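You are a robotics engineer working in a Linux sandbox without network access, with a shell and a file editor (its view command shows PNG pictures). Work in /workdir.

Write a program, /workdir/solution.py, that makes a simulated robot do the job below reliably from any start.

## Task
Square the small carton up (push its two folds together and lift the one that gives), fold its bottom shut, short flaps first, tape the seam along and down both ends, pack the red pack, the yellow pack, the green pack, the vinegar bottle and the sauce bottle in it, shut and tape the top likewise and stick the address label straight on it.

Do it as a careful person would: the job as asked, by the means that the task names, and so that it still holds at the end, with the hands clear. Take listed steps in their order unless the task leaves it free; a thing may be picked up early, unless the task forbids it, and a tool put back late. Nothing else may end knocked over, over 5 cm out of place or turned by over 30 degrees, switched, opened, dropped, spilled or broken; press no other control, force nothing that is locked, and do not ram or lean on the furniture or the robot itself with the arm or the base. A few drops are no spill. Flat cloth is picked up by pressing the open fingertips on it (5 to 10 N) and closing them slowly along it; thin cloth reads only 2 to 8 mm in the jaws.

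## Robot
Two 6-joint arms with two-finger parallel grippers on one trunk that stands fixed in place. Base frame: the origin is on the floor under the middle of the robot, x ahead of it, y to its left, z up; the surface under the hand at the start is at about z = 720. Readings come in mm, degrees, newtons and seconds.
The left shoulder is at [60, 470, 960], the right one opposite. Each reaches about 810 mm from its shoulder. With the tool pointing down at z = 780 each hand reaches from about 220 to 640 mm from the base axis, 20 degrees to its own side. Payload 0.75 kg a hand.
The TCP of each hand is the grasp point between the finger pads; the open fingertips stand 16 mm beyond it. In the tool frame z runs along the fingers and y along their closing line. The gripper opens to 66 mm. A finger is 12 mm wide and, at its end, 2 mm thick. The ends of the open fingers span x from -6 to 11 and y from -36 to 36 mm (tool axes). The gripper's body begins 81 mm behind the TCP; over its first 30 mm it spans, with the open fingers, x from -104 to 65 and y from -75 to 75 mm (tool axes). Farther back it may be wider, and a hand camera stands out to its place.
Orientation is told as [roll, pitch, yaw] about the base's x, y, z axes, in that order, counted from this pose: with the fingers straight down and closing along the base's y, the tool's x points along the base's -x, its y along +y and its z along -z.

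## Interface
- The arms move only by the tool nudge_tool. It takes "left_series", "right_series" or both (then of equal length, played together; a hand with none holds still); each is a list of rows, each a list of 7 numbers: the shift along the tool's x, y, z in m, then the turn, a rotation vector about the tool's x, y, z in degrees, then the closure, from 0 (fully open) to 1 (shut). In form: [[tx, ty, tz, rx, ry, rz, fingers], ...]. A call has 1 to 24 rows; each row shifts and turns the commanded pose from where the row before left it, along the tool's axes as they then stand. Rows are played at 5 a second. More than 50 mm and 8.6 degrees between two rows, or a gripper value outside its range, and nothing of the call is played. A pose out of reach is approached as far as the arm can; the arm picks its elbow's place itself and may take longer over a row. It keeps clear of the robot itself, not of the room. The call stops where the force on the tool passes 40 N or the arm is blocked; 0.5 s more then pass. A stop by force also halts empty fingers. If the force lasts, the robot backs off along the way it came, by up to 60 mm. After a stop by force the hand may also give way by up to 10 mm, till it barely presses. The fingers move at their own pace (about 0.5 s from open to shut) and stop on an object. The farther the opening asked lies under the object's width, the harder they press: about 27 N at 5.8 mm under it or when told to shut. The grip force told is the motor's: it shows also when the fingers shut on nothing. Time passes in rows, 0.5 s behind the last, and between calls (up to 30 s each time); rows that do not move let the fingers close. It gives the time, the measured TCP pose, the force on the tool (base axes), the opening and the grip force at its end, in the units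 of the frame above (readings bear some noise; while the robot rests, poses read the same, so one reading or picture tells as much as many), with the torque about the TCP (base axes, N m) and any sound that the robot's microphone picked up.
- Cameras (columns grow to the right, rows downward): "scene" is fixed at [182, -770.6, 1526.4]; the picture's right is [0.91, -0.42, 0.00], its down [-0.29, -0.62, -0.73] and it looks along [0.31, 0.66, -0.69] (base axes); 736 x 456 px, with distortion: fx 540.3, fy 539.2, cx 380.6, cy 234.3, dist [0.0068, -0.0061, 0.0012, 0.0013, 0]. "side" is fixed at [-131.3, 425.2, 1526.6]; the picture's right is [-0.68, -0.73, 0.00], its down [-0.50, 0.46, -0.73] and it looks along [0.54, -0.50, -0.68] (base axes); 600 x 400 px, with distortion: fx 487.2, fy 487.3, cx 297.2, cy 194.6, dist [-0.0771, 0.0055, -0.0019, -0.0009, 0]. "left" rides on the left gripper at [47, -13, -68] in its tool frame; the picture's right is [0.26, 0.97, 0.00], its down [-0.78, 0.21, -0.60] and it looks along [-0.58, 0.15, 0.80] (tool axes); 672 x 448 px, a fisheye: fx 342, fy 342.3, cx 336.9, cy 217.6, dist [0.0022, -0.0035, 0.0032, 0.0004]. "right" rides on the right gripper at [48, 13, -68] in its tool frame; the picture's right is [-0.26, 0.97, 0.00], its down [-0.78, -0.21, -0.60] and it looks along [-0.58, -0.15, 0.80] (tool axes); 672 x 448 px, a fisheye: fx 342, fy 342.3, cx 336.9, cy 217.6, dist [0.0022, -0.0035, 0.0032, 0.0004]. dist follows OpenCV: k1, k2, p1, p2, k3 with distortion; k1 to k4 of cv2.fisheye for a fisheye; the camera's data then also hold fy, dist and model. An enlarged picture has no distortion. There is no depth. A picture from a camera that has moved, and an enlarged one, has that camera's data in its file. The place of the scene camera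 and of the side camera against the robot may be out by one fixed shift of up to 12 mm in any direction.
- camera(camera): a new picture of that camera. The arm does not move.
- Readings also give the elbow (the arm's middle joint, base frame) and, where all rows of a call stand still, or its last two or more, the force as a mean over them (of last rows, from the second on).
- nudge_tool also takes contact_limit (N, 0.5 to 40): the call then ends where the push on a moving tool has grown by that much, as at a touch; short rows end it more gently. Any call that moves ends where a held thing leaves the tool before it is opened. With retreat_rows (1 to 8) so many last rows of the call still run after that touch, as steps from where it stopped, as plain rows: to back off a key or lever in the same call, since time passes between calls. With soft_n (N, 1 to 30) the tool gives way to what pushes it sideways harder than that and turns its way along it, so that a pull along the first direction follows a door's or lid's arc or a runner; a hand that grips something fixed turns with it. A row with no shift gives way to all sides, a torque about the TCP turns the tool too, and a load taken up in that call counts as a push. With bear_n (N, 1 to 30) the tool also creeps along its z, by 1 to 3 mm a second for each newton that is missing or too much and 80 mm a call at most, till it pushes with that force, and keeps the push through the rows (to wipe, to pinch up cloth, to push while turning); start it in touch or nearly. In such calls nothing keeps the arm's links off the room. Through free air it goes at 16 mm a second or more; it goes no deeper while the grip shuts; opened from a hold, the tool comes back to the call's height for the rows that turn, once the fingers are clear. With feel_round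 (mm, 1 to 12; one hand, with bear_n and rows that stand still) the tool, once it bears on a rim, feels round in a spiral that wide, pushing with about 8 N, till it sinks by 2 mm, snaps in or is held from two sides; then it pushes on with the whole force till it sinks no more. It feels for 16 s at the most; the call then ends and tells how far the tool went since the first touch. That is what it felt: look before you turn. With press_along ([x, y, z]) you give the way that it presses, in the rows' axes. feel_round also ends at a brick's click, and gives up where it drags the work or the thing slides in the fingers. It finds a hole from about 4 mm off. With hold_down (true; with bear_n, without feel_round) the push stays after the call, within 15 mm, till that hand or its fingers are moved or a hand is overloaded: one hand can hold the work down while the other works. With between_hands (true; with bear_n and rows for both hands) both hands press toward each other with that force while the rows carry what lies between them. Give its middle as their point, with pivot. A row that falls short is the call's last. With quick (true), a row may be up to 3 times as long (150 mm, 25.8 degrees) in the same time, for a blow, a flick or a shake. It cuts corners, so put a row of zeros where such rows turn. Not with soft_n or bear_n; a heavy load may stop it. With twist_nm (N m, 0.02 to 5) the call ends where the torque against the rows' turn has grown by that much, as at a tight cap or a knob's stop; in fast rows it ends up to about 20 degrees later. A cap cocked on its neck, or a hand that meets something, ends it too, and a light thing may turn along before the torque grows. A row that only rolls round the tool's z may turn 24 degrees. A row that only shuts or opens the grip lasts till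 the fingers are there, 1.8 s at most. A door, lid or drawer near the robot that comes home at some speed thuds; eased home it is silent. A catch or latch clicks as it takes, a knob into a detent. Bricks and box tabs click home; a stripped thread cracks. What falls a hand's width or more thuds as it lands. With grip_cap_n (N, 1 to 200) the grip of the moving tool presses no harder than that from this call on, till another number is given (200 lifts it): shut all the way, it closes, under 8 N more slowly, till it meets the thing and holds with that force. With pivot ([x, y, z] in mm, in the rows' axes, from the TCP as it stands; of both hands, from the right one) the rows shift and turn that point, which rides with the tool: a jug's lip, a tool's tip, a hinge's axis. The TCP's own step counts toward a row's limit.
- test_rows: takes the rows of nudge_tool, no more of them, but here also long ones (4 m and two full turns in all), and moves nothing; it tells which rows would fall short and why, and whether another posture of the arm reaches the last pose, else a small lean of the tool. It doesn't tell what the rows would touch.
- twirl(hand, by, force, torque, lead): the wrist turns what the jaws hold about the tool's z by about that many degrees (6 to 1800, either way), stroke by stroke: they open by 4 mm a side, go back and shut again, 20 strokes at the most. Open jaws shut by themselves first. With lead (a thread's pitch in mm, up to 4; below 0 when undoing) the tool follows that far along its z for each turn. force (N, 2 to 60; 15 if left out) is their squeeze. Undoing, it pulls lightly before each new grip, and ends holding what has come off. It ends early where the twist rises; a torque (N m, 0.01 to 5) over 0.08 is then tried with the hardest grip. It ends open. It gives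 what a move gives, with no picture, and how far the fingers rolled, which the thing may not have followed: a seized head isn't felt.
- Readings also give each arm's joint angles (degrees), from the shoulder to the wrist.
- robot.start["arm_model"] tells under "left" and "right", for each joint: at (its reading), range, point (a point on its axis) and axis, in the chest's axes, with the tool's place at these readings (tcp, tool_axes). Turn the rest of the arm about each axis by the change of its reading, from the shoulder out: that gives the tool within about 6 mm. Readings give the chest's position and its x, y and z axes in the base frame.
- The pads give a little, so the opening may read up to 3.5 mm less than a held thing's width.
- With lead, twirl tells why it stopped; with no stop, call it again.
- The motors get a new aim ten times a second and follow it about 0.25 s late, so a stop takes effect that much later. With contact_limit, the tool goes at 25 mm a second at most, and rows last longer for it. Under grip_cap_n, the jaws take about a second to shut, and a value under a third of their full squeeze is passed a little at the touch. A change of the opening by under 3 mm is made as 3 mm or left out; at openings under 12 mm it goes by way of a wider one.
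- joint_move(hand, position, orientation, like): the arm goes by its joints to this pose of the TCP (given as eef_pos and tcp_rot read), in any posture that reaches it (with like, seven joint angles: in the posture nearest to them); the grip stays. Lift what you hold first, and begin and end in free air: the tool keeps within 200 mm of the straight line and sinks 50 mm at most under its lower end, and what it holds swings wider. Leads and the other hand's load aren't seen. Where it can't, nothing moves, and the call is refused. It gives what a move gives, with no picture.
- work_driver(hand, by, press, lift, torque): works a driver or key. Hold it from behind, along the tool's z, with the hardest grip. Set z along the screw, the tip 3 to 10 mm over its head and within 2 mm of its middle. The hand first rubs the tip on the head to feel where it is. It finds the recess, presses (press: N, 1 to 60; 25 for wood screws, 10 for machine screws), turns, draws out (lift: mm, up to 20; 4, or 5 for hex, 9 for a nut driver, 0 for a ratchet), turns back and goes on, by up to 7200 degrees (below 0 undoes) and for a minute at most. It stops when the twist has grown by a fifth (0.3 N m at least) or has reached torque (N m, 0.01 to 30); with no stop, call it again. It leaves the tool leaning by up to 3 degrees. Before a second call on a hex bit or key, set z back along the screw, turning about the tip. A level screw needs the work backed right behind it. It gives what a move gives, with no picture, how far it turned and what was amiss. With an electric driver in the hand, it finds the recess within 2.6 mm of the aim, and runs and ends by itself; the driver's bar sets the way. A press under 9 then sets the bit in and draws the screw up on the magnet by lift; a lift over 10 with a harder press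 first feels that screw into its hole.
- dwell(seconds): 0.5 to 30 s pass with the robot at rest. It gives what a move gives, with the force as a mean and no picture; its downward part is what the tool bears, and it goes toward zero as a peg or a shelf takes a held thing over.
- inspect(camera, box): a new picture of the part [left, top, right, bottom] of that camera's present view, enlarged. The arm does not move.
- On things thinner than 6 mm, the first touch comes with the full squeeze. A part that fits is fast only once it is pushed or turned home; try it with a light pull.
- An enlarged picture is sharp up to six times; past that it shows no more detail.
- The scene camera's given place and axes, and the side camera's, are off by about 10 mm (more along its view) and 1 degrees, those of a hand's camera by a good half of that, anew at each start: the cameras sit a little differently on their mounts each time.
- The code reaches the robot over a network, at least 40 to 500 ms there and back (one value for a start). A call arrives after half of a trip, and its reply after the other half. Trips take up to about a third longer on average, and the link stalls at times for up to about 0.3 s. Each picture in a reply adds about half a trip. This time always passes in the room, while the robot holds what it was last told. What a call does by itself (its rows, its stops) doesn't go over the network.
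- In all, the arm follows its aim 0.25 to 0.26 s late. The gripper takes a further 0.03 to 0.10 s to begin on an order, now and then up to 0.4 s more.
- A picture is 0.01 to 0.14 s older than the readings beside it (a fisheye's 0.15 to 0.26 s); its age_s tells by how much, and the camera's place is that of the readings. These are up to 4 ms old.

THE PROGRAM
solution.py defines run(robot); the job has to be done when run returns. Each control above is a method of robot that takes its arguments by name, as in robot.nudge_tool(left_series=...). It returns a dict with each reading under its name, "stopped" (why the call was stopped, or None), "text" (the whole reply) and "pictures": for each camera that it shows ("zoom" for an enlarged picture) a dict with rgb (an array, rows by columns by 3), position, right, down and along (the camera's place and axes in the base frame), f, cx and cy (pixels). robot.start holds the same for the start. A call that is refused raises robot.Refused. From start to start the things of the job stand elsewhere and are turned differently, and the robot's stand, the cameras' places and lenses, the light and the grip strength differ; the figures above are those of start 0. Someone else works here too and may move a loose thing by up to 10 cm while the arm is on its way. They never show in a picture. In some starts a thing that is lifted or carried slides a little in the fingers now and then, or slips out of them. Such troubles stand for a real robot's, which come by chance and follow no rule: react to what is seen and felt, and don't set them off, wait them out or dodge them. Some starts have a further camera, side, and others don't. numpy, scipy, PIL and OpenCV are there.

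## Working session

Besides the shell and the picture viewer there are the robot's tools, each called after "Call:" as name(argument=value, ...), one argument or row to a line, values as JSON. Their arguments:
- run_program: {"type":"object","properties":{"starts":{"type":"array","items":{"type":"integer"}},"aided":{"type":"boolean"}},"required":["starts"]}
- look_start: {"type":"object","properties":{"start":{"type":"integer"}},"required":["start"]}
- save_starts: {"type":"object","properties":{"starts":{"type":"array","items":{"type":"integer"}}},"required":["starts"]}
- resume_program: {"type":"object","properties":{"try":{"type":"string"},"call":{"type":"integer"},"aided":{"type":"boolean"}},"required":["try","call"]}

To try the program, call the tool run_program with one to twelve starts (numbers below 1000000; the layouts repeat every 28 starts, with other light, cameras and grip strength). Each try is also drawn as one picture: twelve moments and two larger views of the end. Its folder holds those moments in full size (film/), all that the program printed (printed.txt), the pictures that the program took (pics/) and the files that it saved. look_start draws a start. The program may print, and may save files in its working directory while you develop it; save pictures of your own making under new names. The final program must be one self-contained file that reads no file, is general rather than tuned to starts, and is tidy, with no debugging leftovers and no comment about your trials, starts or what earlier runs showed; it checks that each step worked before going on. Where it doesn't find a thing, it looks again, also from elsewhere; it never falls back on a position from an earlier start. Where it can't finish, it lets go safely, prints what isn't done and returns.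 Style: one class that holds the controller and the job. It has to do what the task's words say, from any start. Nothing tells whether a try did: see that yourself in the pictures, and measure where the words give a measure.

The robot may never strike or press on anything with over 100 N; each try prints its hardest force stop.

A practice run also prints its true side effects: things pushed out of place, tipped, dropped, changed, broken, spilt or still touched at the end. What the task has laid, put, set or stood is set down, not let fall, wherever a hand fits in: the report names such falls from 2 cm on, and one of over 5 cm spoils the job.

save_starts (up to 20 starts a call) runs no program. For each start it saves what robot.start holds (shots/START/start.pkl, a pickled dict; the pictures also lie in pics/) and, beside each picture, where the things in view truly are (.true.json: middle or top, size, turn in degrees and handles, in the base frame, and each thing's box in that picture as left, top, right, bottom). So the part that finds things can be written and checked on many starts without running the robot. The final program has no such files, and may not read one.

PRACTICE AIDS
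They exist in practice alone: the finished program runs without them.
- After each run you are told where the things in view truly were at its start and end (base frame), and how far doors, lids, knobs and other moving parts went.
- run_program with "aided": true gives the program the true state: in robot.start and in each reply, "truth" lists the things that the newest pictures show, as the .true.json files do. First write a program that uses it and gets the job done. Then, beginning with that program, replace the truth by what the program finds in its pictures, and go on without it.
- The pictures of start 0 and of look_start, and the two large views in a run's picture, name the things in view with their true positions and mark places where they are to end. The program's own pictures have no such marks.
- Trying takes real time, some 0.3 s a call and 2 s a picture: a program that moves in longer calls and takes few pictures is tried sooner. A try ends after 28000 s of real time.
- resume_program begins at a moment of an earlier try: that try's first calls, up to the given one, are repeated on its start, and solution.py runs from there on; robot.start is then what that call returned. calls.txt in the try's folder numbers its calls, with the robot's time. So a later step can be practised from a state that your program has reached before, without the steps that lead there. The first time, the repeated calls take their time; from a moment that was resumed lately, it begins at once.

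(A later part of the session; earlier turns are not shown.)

```bash
cd /workdir; ls; wc -l src/*.py final.py /tmp/final_109.py; diff -r /tmp/src_109 src
```

```text
__pycache__
arm.py
boxlib.py
build.py
cal
dev.py
dv.py
final.py
gunlib.py
job.py
kin.py
mock.py
pics
plan.py
rooms_raw.pkl
runs
shots
solution.py
src
st.pkl
st026.pkl
st030.pkl
st032.pkl
st036.pkl
st038.pkl
st039.pkl
st041.pkl
st041a.pkl
st042.pkl
st043.pkl
st045.pkl
st048.pkl
st051.pkl
st052.pkl
st054.pkl
st057.pkl
st058.pkl
st060.pkl
start0
tools
view
   183 src/a_base.py
    48 src/b_const.py
    71 src/c_optics.py
    99 src/d_shapes.py
   218 src/e_models.py
   190 src/m_carry.py
   184 src/m_control.py
   127 src/m_find.py
   147 src/m_flaps.py
    74 src/m_hold.py
    60 src/m_job.py
   137 src/m_label.py
    91 src/m_pack.py
   135 src/m_plan.py
   122 src/m_sight.py
   158 src/m_square.py
   128 src/m_tape.py
  2144 final.py
  2125 /tmp/final_109.py
  6441 total
diff -r /tmp/src_109/m_flaps.py src/m_flaps.py
46c46
<     def start_long_flaps(self, box):
---
>     def start_long_flaps(self, stands):
48,49c48,50
<         self.come_down({h: pose(32 * Z) @ box @ self.straddle(h, 35) for h in HANDS}, 60, OPENING)
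<         self.move({h: box @ self.straddle(h, 35) for h in HANDS}, rows=7, push=dict.fromkeys(HANDS, (-13 * Z, TIP)))
---
>         self.come_down({h: pose(32 * Z) @ stands[h] @ self.straddle(h, 35) for h in HANDS}, 60, OPENING)
>         self.move({h: stands[h] @ self.straddle(h, 35) for h in HANDS}, rows=7,
>                   push=dict.fromkeys(HANDS, (-13 * Z, TIP)))
51,58c52,59
<             inward = np.interp(roll, [50, 85], [0, 3.5]) * box[:3, 1]
<             self.move({h: box @ self.straddle(h, roll) for h in HANDS}, rows=4,
<                       push={h: (-SIDE[h] * inward - 14 * Z, TIP) for h in HANDS})
<             if roll>70: self.note(('roll',roll), frame=box)  # dev
< 
<     def leave_straddle(self, box, hand, roll):
<         self.move({hand: box @ self.straddle(hand, roll)}, rows=5, push={hand: (-6 * Z, TIP)})
<         self.move({hand: pose(4 * Z) @ box @ self.straddle(hand, roll)}, rows=3, push={hand: NO_PUSH})
---
>             inward = np.interp(roll, [50, 85], [0, 3.5])
>             self.move({h: stands[h] @ self.straddle(h, roll) for h in HANDS}, rows=4,
>                       push={h: (-SIDE[h] * inward * stands[h][:3, 1] - 14 * Z, TIP) for h in HANDS})
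>             if roll>70: self.note(('roll',roll), frame=stands['left'])  # dev
> 
>     def leave_straddle(self, stand, hand):
>         self.move({hand: stand @ self.straddle(hand, 62)}, rows=5, push={hand: (-6 * Z, TIP)})
>         self.move({hand: pose(4 * Z) @ stand @ self.straddle(hand, 62)}, rows=3, push={hand: NO_PUSH})
62,66c63,70
<     def fold_long_flap(self, box, hand):
<         """Folds a long flap flat and stays on it. The pad bears down along the flap, so that the box stays."""
<         self.come_down({hand: box @ self.long_touch(hand, 8)[0]}, 55, 36)
<         angle, extra = 14.0, 0.0
<         for _ in range(20):
---
>     def push_long_flap(self, box, hand):
>         """Pushes a long flap over; False if it jams.
> 
>         The pad also bears down along the flap, so that the box stays, but less so as it slides toward the hinge:
>         there the flap would wedge between the fingers.
>         """
>         angle, radius, extra = 14.0, 58.0, 0.0
>         for _ in range(14):
71,72c75,77
<             down = min(0.6, tan(90 - angle)) * np.cross(SIDE[hand] * box[:3, 0], normal)
<             self.move({hand: box @ T}, rows=3, push={hand: (force * (normal + down), tip)})
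---
>             down = min(np.interp(radius, [42, 54], [0, 0.6]), tan(90 - angle))
>             self.move({hand: box @ T}, rows=3,
>                       push={hand: (force * (normal + down * np.cross(SIDE[hand] * box[:3, 0], normal)), tip)})
74c79,80
<             reached = atan(75 - SIDE[hand] * at[1], at[2] - 68) + 2
---
>             inward, up = 75 - SIDE[hand] * at[1], at[2] - 68
>             reached, radius = atan(inward, up) + 2, np.hypot(inward, up)
76c82
<             self.note(('long', round(angle), round(reached), round(extra)), [hand], frame=box)  # dev
---
>             self.note(('long', round(angle), round(reached), round(extra), round(radius)), [hand], frame=box)  # dev
78c84
<                 break
---
>                 return True
79a86,96
>         return False
> 
>     def fold_long_flap(self, box, hand):
>         """Folds a long flap flat and stays on it."""
>         self.come_down({hand: box @ self.long_touch(hand, 8)[0]}, 55, 36)
>         for _ in range(3):
>             if self.push_long_flap(box, hand):
>                 break
>             self.move({hand: self.tool(hand)}, rows=3, push={hand: NO_PUSH}, opening={hand: 46})
>             self.move({hand: box @ self.long_touch(hand, 8, 46)[0]}, rows=6)
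>             self.move({hand: box @ self.long_touch(hand, 8)[0]}, rows=3, opening={hand: 36})
89c106,107
<         One hand always holds the box down while the other folds.
---
>         Where the long flaps already lean in, the hands reach in past their edges. One hand always holds the box
>         down while the other folds.
93a112
>         stands = {h: box @ pose(-SIDE[h] * np.clip(folded - 12, 0, 22) * Y) for h in HANDS}
96,97c115,116
<         if folded < 42:
<             self.start_long_flaps(box)
---
>         if folded < 40:
>             self.start_long_flaps(stands)
99,100c118,119
<             if folded < 42:
<                 self.leave_straddle(box, hand, 62)
---
>             if folded < 40:
>                 self.leave_straddle(stands[hand], hand)
```

```bash
cd /workdir; cat src/m_tape.py
```

```text
    # ------------------------------------------------------------------ taping

    @staticmethod
    def gun_grip(lean):
        """Tool pose in the gun's frame. The gun's weight turns it in the jaws till its tail rests on the hand."""
        return pose((-42, -17, 25), axes((sin(lean), 0, -cos(lean)), y=-Y))

    @staticmethod
    def gun_on_box(way):
        """Poses of the gun in the box's level frame along rows of the roller's way."""
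        way = np.asarray(way, float)
        return touching(np.outer(way[:, 0], X) + np.outer(way[:, 1], Z), rot(Y, way[:, 2]) @ rot(X, 90), ROLLER)

    @staticmethod
    def side_hold():
        """The left hand on the far flap, clear of the gun."""
        inward = rot(Z, -58) @ X
        return touching((-15, 58, 70), axes(inward * tan(53) - Z, x=inward), END_TIP)

    def take_gun(self):
        """Picks the gun up with the right hand."""
        gun = self.hover('gun', {'right': pose(70 * Z) @ self.gun_grip(48)}, OPENING)
        self.settle({'right': gun @ self.gun_grip(48)})
        self.seize('right', 'gun', self.gun_grip(52), GUN_POINTS, (16, 28))
        self.load['right'] = (3.7, place(inv(self.gun_grip(52)), (30, -5, 29)))
        self.shift({'right': 40 * Z}, step=6)
        self.shift({'right': 60 * Z}, step=15)

    def roll_tape(self, box, way, until=None):
        """Runs the roller along a part of its way, or till a sound comes. True if it came.

        The left hand takes half of the thrust. Where the roller sinks in farther than planned or drifts
        aside, the way is shifted. Stretches on which no tape is heard to unwind are noted.
        """
        grip = self.taken['right'][2]
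        roller, across = pose(place(inv(grip), ROLLER)), box[:3, 1]
        for stop in way:
            force, gun = self.firmness * box[:3, :3] @ [stop[3], 0, stop[4]], box @ self.gun_on_box([stop])[0]
            inward, self.heard = force / max(length(force), 5), ''
            self.sunk *= force.any()
            target = pose(self.sunk * inward + self.aside * across + GUN_GIVE * (force @ gun[:3, 1]) * gun[:3, 1])
            target = within_reach('right', target @ gun @ grip, roller[:3, 3]) @ roller
            start = self.wanted('right') @ roller
            far = gap(start, target)[0]
            rows = max(3, int(far / (7 if force.any() else 16)))
            self.follow({'right': between(start, target, rows) @ inv(roller), 'left': [self.wanted('left')] * rows},
                        push={'right': (force, roller[:3, 3]), 'left': (-20 * Z - force * [0.5, 0.5, 0], TIP)})
            miss = (self.tool('right') @ roller - target)[:3, 3]
            self.sunk = np.clip(self.sunk + 0.7 * (length(force) > 5) * miss @ inward, -12, 12)
            self.aside = np.clip(self.aside - 0.4 * (self.aside + miss @ across), -6, 6)
            self.silence.append(0 if 'rip' in self.heard else self.silence[-1] + far)
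            self.gunnote((np.array(stop), round(self.sunk)), box, grip)  # dev
            if until and until in self.heard:
                return True
        return False

    def sight_gun(self):
        """The left hand's camera, which looks along the seam, shows how the gun has shifted in the jaws."""
        name, home, grip, least = self.taken['right']
        T, _, support = self.fit(name, self.photos('left'), self.tool('right') @ inv(grip), 0, (6, 1, 8, 1, 5, 0.5))
        print('   grip %.2f'%support,place(grip@inv(self.tool('right'))@T,ROLLER)-ROLLER,rotvec((grip@inv(self.tool('right'))@T)[:3,:3]))  # dev
        if support > 0.08:
            self.taken['right'] = (name, home, inv(T) @ self.tool('right'), least)

    def start_tape(self, box):
        """Presses the roller on the right end, under the seam, till the tape sticks there."""
        self.travel({'right': box @ self.gun_on_box(TAPE_WAY['show'])[0] @ self.taken['right'][2]})
        for _ in range(3):
            self.aside = 0.0
            self.roll_tape(box, TAPE_WAY['show'][1:])
            self.sight_gun()
            if self.roll_tape(box, TAPE_WAY['stick'], until='rip'):
                return
            self.roll_tape(box, TAPE_WAY['stick'][:1])
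        raise Trouble('the tape does not stick')

    def tape_seam(self):
        """Holds the long flaps shut and tapes up one end, along the seam and down the other end.

        The tape rips off its roll as long as it sticks, and snaps when the gun is tipped onto its blade.
        """
        self.bring_to_station()
        self.rest('left')
        self.take_gun()
        box = self.shut_flaps()
        self.start_tape(box)
        self.silence = [0.0]
        self.roll_tape(box, TAPE_WAY['up'] + TAPE_WAY['along'])
        self.shift({'left': 8 * Z}, rows=4, push={'left': NO_PUSH})
        self.shift({'left': 30 * Z}, opening={'left': 16})
        self.travel({'left': pose(35 * Z) @ box @ self.side_hold()})
        self.move({'left': box @ self.side_hold()}, rows=5)
        self.move({'left': box @ self.side_hold()}, rows=3, push={'left': (-20 * Z, TIP)})
        self.roll_tape(box, TAPE_WAY['on'] + TAPE_WAY['down'])
        unbroken = max(self.silence) < 85
        print('silence', round(max(self.silence)))  # dev
        self.roll_tape(box, TAPE_WAY['cut'], until='snap')
        self.roll_tape(box, TAPE_WAY['off'])
        self.shift({'left': 8 * Z}, rows=4, push={'left': NO_PUSH})
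        self.shift({'left': 50 * Z})
        self.rest('left')
        for T in self.gun_on_box(TAPE_WAY['back']):
            self.move({'right': box @ T @ self.taken['right'][2]}, free=True)
        self.put_back('right')
        if not (unbroken and self.is_taped()):
            self.firmness = 1.15
            raise Trouble('the tape does not lie along the seam and down both ends')

    def is_taped(self):
        """Looks at the box from both ends, for tape on the seam and on the upper 35 mm of each end."""
        yaw, views = yaw_of(self.things['box']), []
        for turn, far in ((0, 340), (25, 370)):
            bearings = {'left': yaw + 180 + turn, 'right': yaw - turn}
            views += self.look(self.things['box'][:3, 3] + 30 * Z, far, bearings, 42)
            if len(views) < 2 or not self.find_box(views, (40, 40)):
                views += self.look_for('box', *HANDS)
            box, shares = self.frame('box'), []
            for way, normal in ((((-100, 0, 70), (100, 0, 70)), Z), (((-112, 0, 62), (-112, 0, 33)), -X),
                                (((112, 0, 62), (112, 0, 33)), X)):
                points = place(box, along([way], 4)[0])
                facing = [view for view in views if unit(view['pose'][:3, 3] - points[0]) @ box[:3, :3] @ normal > 0.15]
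                match = np.fmax.reduce(likeness(seen_at(facing, points), 'tape')) if facing else np.zeros(0)
                shares.append((np.sum(match > 0.15) + 0.1) / (np.sum(match >= 0) + 0.1))
                self.tapenote(facing, box, way)  # dev
            print('taped', np.array(shares))  # dev
            if min(shares) > 0.7:
                return True
        return False
```

```bash
cd /workdir; cp /tmp/final_109.py solution.py; cat src/b_const.py src/m_control.py src/m_job.py
```

```text
# Pairs of postures (left, right) from which the table is surveyed and the arms are calibrated.
SURVEY = [((18, -10, 102, 13, 85, 18), (40, 25, 48, 18, 106, 45)),
          ((-39, -17, 132, 53, 86, 27), (73, 36, 52, -23, 113, 0)),
          ((28, 45, 35, 4, 113, 32), (23, 42, 46, 36, 88, 102)),
          ((65, 37, 64, -34, 114, -16), (28, -22, 142, 65, 39, 15)),
          ((61, 13, 82, 2, 67, -7), (49, -29, 128, -25, 68, 122)),
          ((45, 18, 72, 26, 74, 40), (-40, -10, 125, 35, 92, -5)),
          ((62, 49, 32, -15, 93, 127), (-17, 17, 84, 9, 87, -18)),
          ((26, 51, 43, 54, 74, 89), (7, 4, 92, 5, 88, 7))]
REST = np.array([25.0, -15, 100, 0, 95, 25])

# Outline of an open finger's end as its camera sees it (tool frame).
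FINGER_OUTLINE = np.array([[[-9, 33.2, -19.4], [-2.4, 33.2, 13.6]], [[-1, 33.2, 15.6], [7.3, 33.2, 15.6]],
                           [[8.7, 34.6, 13.6], [15.3, 48.8, -19.4]]])

PACKS = ('red pack', 'yellow pack', 'green pack')
BOTTLES = ('vinegar bottle', 'sauce bottle')
# Size of each thing's block, and its middle in the thing's frame.
SHAPES = {**{name: ((72, 35, 112), (0, 0, 56)) for name in PACKS},
          **{name: ((34, 34, 92), (0, 0, 46)) for name in BOTTLES},
          'tray': ((200, 250, 15), (0, 0, 7.5)), 'feeder': ((120, 118, 75), (0, 0, 37.5)),
          'label': ((100, 114, 4), (0, 0, 0)), 'gun': ((307, 125, 58), (0, 0, 29)),
          'flat carton': ((370, 286, 13), (0, 0, 6.5)), 'box': ((226, 156, 288), (0, 0, 0)),
          'card': ((200, 430, 40), (100, 0, 20)), 'card top': ((200, 430, 300), (160, 0, 150)),
          'far side': ((400, 2000, 300), (740, 0, 150))}

# The tape gun lies on its side; x runs from the handle to the roller.
ROLLER = np.array([140.5, -49.5, 29])
# The roller's way round the box, part by part: u, z, the handle's slope, and the push along u and z.
TAPE_WAY = {'show': [(175, 135, 82, 0, 0), (152, 100, 82, 0, 0)],
            'stick': [(150, 12, 82, 0, 0), (134, 12, 82, 0, 0), (124, 12, 82, -6, 0), (124, 14, 82, -8, 0),
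                      (124, 18, 82, -10, 0), (124, 24, 82, -12, 0)],
            'up': [(124, 56, 82, -8, 0), (124, 72, 82, -3, 0), (122, 88, 82, 0, 0), (98, 90, 82, 0, 0)],
            'along': [(97, 83, 82, 0, -7), (94, 83, 82, 0, -11), (67, 83, 81, 0, -11), (40, 83, 78, 0, -11)],
            'on': [(38, 83, 78, 0, -11), (5, 83, 67, 0, -11), (-30, 83, 56, 0, -11), (-62, 83, 47, 0, -10),
                   (-98, 83, 37, 0, -9), (-116, 83, 32, 0, -1), (-131, 70, 30, 0, 0)],
            'down': [(-128, 58, 30, 1, 0), (-124, 55, 30, 7, 0), (-124, 52, 30, 8, 0), (-124, 6, 30, 8, 0)],
            'cut': [(-124, 8, 38, 7, 0), (-124, 10, 46, 7, 0), (-124, 12, 52, 8, 0), (-125, 12, 58, 9, 0)],
            'off': [(-142, 14, 52, 0, 0), (-146, 70, 54, 0, 0), (-136, 116, 62, 0, 0)],
            'back': [(0, 130, 72, 0, 0), (120, 140, 80, 0, 0)]}
# How far the roller gives across the handle (mm/N) as the gun shifts between the pads.
GUN_GIVE = 1.6

# Where the goods stand in the box (u, w), their tilt as they are set down, and the right hand's grip on
# them (lean, offset). The gripper is nearly as long as the box and wider; so held, it clears the flaps.
STOWAGE = dict(zip(PACKS + BOTTLES, [(-53, -10, 9, 10, 27), (0, -10, 0, 10, 27), (53, -10, -9, 10, 27),
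                                     (-21, 50, 0, 25, 0), (21, 50, 0, 25, 0)]))
    def __init__(self, robot):
        self.robot = robot
        self.reply = robot.start
        self.heard = ''
        self.zero = {h: np.zeros(6) for h in HANDS}
        self.mount = {h: np.eye(4) for h in HANDS}
        self.gains = {h: np.ones(3) for h in HANDS}
        self.bias = {h: np.zeros(6) for h in HANDS}
        self.load = dict.fromkeys(HANDS, NO_LOAD)
        self.opening = {h: OPENING for h in HANDS}
        self.held = {h: np.zeros((0, 3)) for h in HANDS}
        self.things, self.shapes, self.taken, self.homes = {}, dict(SHAPES), {}, {}
        self.shear, self.flaps, self.rolls, self.folds, self.support = 0.0, np.zeros((2, 4)), [0], [], 0.0
        self.sunk, self.aside, self.silence, self.firmness, self.laying = 0.0, 0.0, [0.0], 1.0, None
        self.seat, self.aim, self.surety, self.goal, self.sense, self.push = {}, {}, {}, {}, {}, {}
        for hand in HANDS:
            self.restart(hand)

    # ------------------------------------------------------------------ arms

    def read_pose(self, hand):
        turn = Rotation.from_euler('xyz', self.reply[hand + '_tcp_rot'], degrees=True).as_matrix()
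        return pose(self.reply[hand + '_eef_pos'], turn * [-1, 1, -1])

    def joints(self, hand):
        """True joint angles: the readings, sharpened by the pose reading, plus the zero errors."""
        q = np.delete(np.array(self.reply[hand + '_joint angles'], float), 2)
        T, read = forward(hand, q), self.read_pose(hand)
        miss = np.r_[read[:3, 3] - T[:3, 3], rotvec(read[:3, :3] @ T[:3, :3].T)]
        J = jacobian(hand, q)
        return q + np.linalg.solve(J.T @ J + 0.05 * np.eye(6), J.T @ miss) + self.zero[hand]

    def tool(self, hand):
        return forward(hand, self.joints(hand))

    def wanted(self, hand):
        return forward(hand, self.goal[hand])

    def restart(self, hand):
        """Takes the measured pose as the commanded one, as the robot does after a stop."""
        self.aim[hand] = self.read_pose(hand)
        self.surety[hand] = np.diag([1e-4] * 3 + [0.02] * 3)
        self.goal[hand] = self.joints(hand)
        self.sense[hand] = np.zeros(6)
        self.push[hand] = NO_PUSH

    def give(self, hand, q, force, point):
        """Joint offsets at which the soft joints exert a force at a point of the tool."""
        J = np.degrees(jacobian(hand, q, place(forward(hand, q), point))[..., :3, :]) / 1000
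        return np.degrees(np.einsum('...ij,...i->...j', J, force) / STIFFNESS)

    def shortfall(self, hand, directions):
        """The added force that would take out what the tool lags along some directions."""
        q, point, D = self.goal[hand], self.push[hand][1], np.atleast_2d(directions)
        lag = place(self.wanted(hand), point) - place(self.tool(hand), point)
        softness = D @ jacobian(hand, q, place(self.wanted(hand), point))[:3] @ self.give(hand, q, D, point).T
        return np.linalg.solve(softness, D @ lag) @ D

    def strength(self, hand, q, force, point):
        """How many times a force the arm can exert before its command lies too far beyond the tool."""
        beyond = np.einsum('...ij,...j->...i', jacobian(hand, q)[..., :3, :], self.give(hand, q, force, point))
        return 50 / np.maximum(length(beyond), 1e-3)

    def bearable(self, push):
        """Pushes scaled down alike to what the arms can exert."""
        share = min(1, *(self.strength(h, self.goal[h], *p) for h, p in push.items()))
        return {h: (share * force, point) for h, (force, point) in push.items()}

    def commands(self, hand, path, push, free):
        """Joint commands that make up for dead band, sag, load and the push along a path."""
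        last, sense, senses = self.joints(hand) if free else self.goal[hand], self.sense[hand], []
        for q in path:
            sense, last = np.clip(sense + (q - last) / 0.15, -1, 1), q
            senses.append(sense)
        k = np.arange(1, len(path) + 1)[:, None] / len(path)
        weight, middle = self.load[hand]
        before = self.give(hand, path, *self.push[hand])
        offset = before + k * (self.give(hand, path, *push) - before) + self.give(hand, path, weight * Z, middle)
        self.goal[hand], self.sense[hand], self.push[hand] = path[-1], sense, push
        return path + DEAD_BAND * senses - sag(hand, path) - self.bias[hand] - self.zero[hand] + offset

    def drive(self, paths, opening=None, push=None, free=False, **options):
        """Plays joint paths of equal length. Openings and pushes are reached at the end.

        In free air the arms learn their steady error.
        """
        opening, push, rows = opening or {}, self.bearable(push) if push else {}, {}
        aims, widths = {}, {}
        for hand, path in paths.items():
            path = np.array(path, float)
            if np.isnan(path).any():
                raise Trouble(f'a pose is out of the {hand} arm\'s reach')
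            command = self.commands(hand, path, push.get(hand, self.push[hand]), free)
            aims[hand] = np.concatenate([[self.aim[hand]], forward(hand, np.clip(command, LOW + 0.3, HIGH - 0.3))])
            widths[hand] = np.broadcast_to(opening.get(hand, self.opening[hand]), len(path))
        sizes = np.max([np.maximum(d / 49, a / 8.4) for T in aims.values() for d, a in [gap(T[:-1], T[1:])]], axis=0)
        parts = np.maximum(np.ceil(sizes), 1).astype(int)
        for hand, T in aims.items():
            T = aims[hand] = np.concatenate([T[:1]] + [between(a, b, n) for a, b, n in zip(T, T[1:], parts)])
            steps = inv(T[:-1]) @ T[1:]
            widths[hand] = np.repeat(widths[hand], parts)
            closure = np.clip(1 - widths[hand] / OPENING, 0, 1)
            rows[hand] = np.column_stack([steps[:, :3, 3] / 1000, rotvec(steps[:, :3, :3]), closure])
        for first in range(0, parts.sum(), 24):
            last = min(first + 24, parts.sum())
            self.take(self.robot.nudge_tool(**{h + '_series': r[first:last].tolist() for h, r in rows.items()},
                                            **options))
            for hand in paths:
                self.aim[hand], self.opening[hand] = aims[hand][last], widths[hand][last - 1]
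            if self.reply['stopped'] or any('approached' in key for key in self.reply):
                for hand in paths:
                    self.restart(hand)
                if self.reply['stopped']:
                    raise Trouble(f"a move ended early ({self.reply['stopped']})")
                raise Barred('a move fell short')
        for hand in paths if free else ():
            self.learn(hand)

    def learn(self, hand):
        """Explains what a free arm misses its goal by: first as an error in the record of the commanded pose
        (rows are relative, so a wrong beginning stays), the rest as a steady error of each joint."""
        q = self.goal[hand]
        miss = self.joints(hand) - q
        if np.abs(miss[:3]).max() > 8:
            self.restart(hand)
            raise Barred(f'the {hand} arm has taken another posture')
        if np.abs(miss).max() < 2.5 and abs(q[4]) > 12:
            effect = inv(jacobian(hand, q, np.zeros(3)))
            self.surety[hand] = 0.9 * self.surety[hand] + effect.T @ effect
            step = np.linalg.solve(self.surety[hand], effect.T @ (miss + self.bias[hand]))
            self.aim[hand] = pose(step[:3], rot(step[3:])) @ self.aim[hand]
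            self.bias[hand] = self.bias[hand] + 0.4 * (miss - effect @ step)

    def take(self, reply):
        self.reply = reply
        self.heard += ''.join(line for line in reply['text'].split('\n') if line.startswith('heard'))

    def follow(self, poses, **options):
        """Plays tool poses, one row each."""
        self.drive({h: inverse(h, np.array(T), np.sign(self.goal[h][4])) for h, T in poses.items()}, **options)

    def move(self, targets, step=30.0, rows=1, **options):
        """Moves the tools straight to their targets, at most `step` mm a row."""
        gaps = [gap(self.wanted(h), T) for h, T in targets.items()]
        rows = max(rows, *(int(np.ceil(max(d / step, a / 5.5))) for d, a in gaps))
        self.follow({h: between(self.wanted(h), T, rows) for h, T in targets.items()}, **options)

    def shift(self, shifts, **options):
        self.move({h: pose(v) @ self.wanted(h) for h, v in shifts.items()}, **options)

    def swing(self, postures, opening=None):
        """Moves the arms straight in joint space, through free air."""
        rows = 2
        for hand, q in postures.items():
            k, before = np.linspace(0, 1, 41), {h: self.goal[h] for h in postures}
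            straight = np.flatnonzero(np.abs(before[hand][4] + k * (q[4] - before[hand][4]) - self.zero[hand][4]) < 11)
            if len(straight) and np.abs(q - before[hand]).max() > 0.1:
                first, last = k[max(straight[0] - 2, 0)], k[min(straight[-1] + 2, 40)]
                if first:
                    self.swing({h: a + first * (postures[h] - a) for h, a in before.items()})
                self.leap(hand, before[hand] + last * (q - before[hand]))
                return self.swing(postures, opening)
            T = forward(hand, np.linspace(before[hand], q, 21))
            d, a = gap(T[:-1], T[1:])
            rows = max(rows, int(np.ceil(20 * max(d.max() / 38, a.max() / 6.8))))
        self.drive({h: np.linspace(self.goal[h], q, rows + 1)[1:] for h, q in postures.items()}, opening, free=True)

    def leap(self, hand, q):
        """Moves an arm by its joints: where the wrist is straight, a pose does not tell them where to go."""
        command = self.commands(hand, q[None], self.push[hand], True)[0]
        T = forward(hand, command)
        angles = Rotation.from_matrix(T[:3, :3] * [-1, 1, -1]).as_euler('xyz', degrees=True)
        try:
            self.take(self.robot.joint_move(hand=hand, position=T[:3, 3].tolist(), orientation=angles.tolist(),
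                                            like=np.insert(command, 2, 0).tolist()))
        except self.robot.Refused as refusal:
            print('   REFUSED',hand,self.joints(hand),q,refusal)  # dev
            self.goal[hand] = self.joints(hand)
            raise Barred(refusal) from None
        self.aim[hand] = T
        print('   leap',hand,self.robot.n,q,self.joints(hand)-q)  # dev
        if self.reply['stopped']:
            self.restart(hand)
            raise Trouble(f"a move ended early ({self.reply['stopped']})")
    # ------------------------------------------------------------------ the job

    def survey(self):
        """Looks over the table with both hand cameras, calibrates the arms from the pictures and finds the things."""
        views = []
        for postures in SURVEY:
            self.swing(dict(zip(HANDS, np.array(postures, float))))
            self.drive({h: [self.goal[h]] for h in HANDS})
            views += self.photos(*HANDS)
        if self.calibrate(views) < 200:
            raise Trouble('the cameras show too little to calibrate the arms')
        for view in views:
            view['image'] = past_fingers(view, self.gains[view['hand']])
        self.find_all(views)

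    def steps(self):
        """The parts of the job, and the things that each needs to look for anew if it has to be tried again."""
        return [('finding the things', self.survey, ()),
                ('squaring the carton up', self.square_up, ('flat carton', 'box')),
                ('standing it bottom up', lambda: self.stand_box(-1), ('box',)),
                ('folding the bottom', self.fold_flaps, ('flaps',)),
                ('taping the bottom', self.tape_seam, ('flaps', 'gun')),
                ('turning the carton upright', lambda: self.stand_box(1), ('box',)),
                *((f'packing the {name}', lambda name=name: self.pack(name), ('box', name)) for name in STOWAGE),
                ('folding the top', self.fold_flaps, ('flaps',)),
                ('taping the top', self.tape_seam, ('flaps', 'gun')),
                ('sticking the label on', self.stick_label, ('box',)),
                ('drawing the hands clear', self.rest, ())]

    def look_again(self, name):
        """Looks for a thing anew; for the box's upper flaps, at all the angles at which they may have been left."""
        self.folds = [(0, 0), (55, 0), (87, 29), (87, 52), (90, 90)] if name == 'flaps' else []
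        name = 'box' if self.folds else name
        if name in self.things:
            self.look_for(name, *(HANDS if name in ('flat carton', 'box') else
                                  ['left' if self.things[name][1, 3] > 0 else 'right']))
            self.rest()
        self.folds = []

    def attempt(self, title, step, needs):
        """Does a step; if it fails, lets go, looks again and tries anew. False if that is no use."""
        for again in range(4):
            try:
                for hand in list(self.taken):
                    self.put_back(hand)
                for name in needs if again else ():
                    self.look_again(name)
                step()
                return True
            except Exception as trouble:
                print(f'Trouble in {title}: {trouble}')
                self.let_go()
        return False

    def work(self):
        steps = self.steps()
        while steps and self.attempt(*steps[0]):
            del steps[0]
        left = ', '.join(title for title, _, _ in steps)
        print(f'Not done: {left}.' if steps else 'The carton is packed, taped and labelled.')
```

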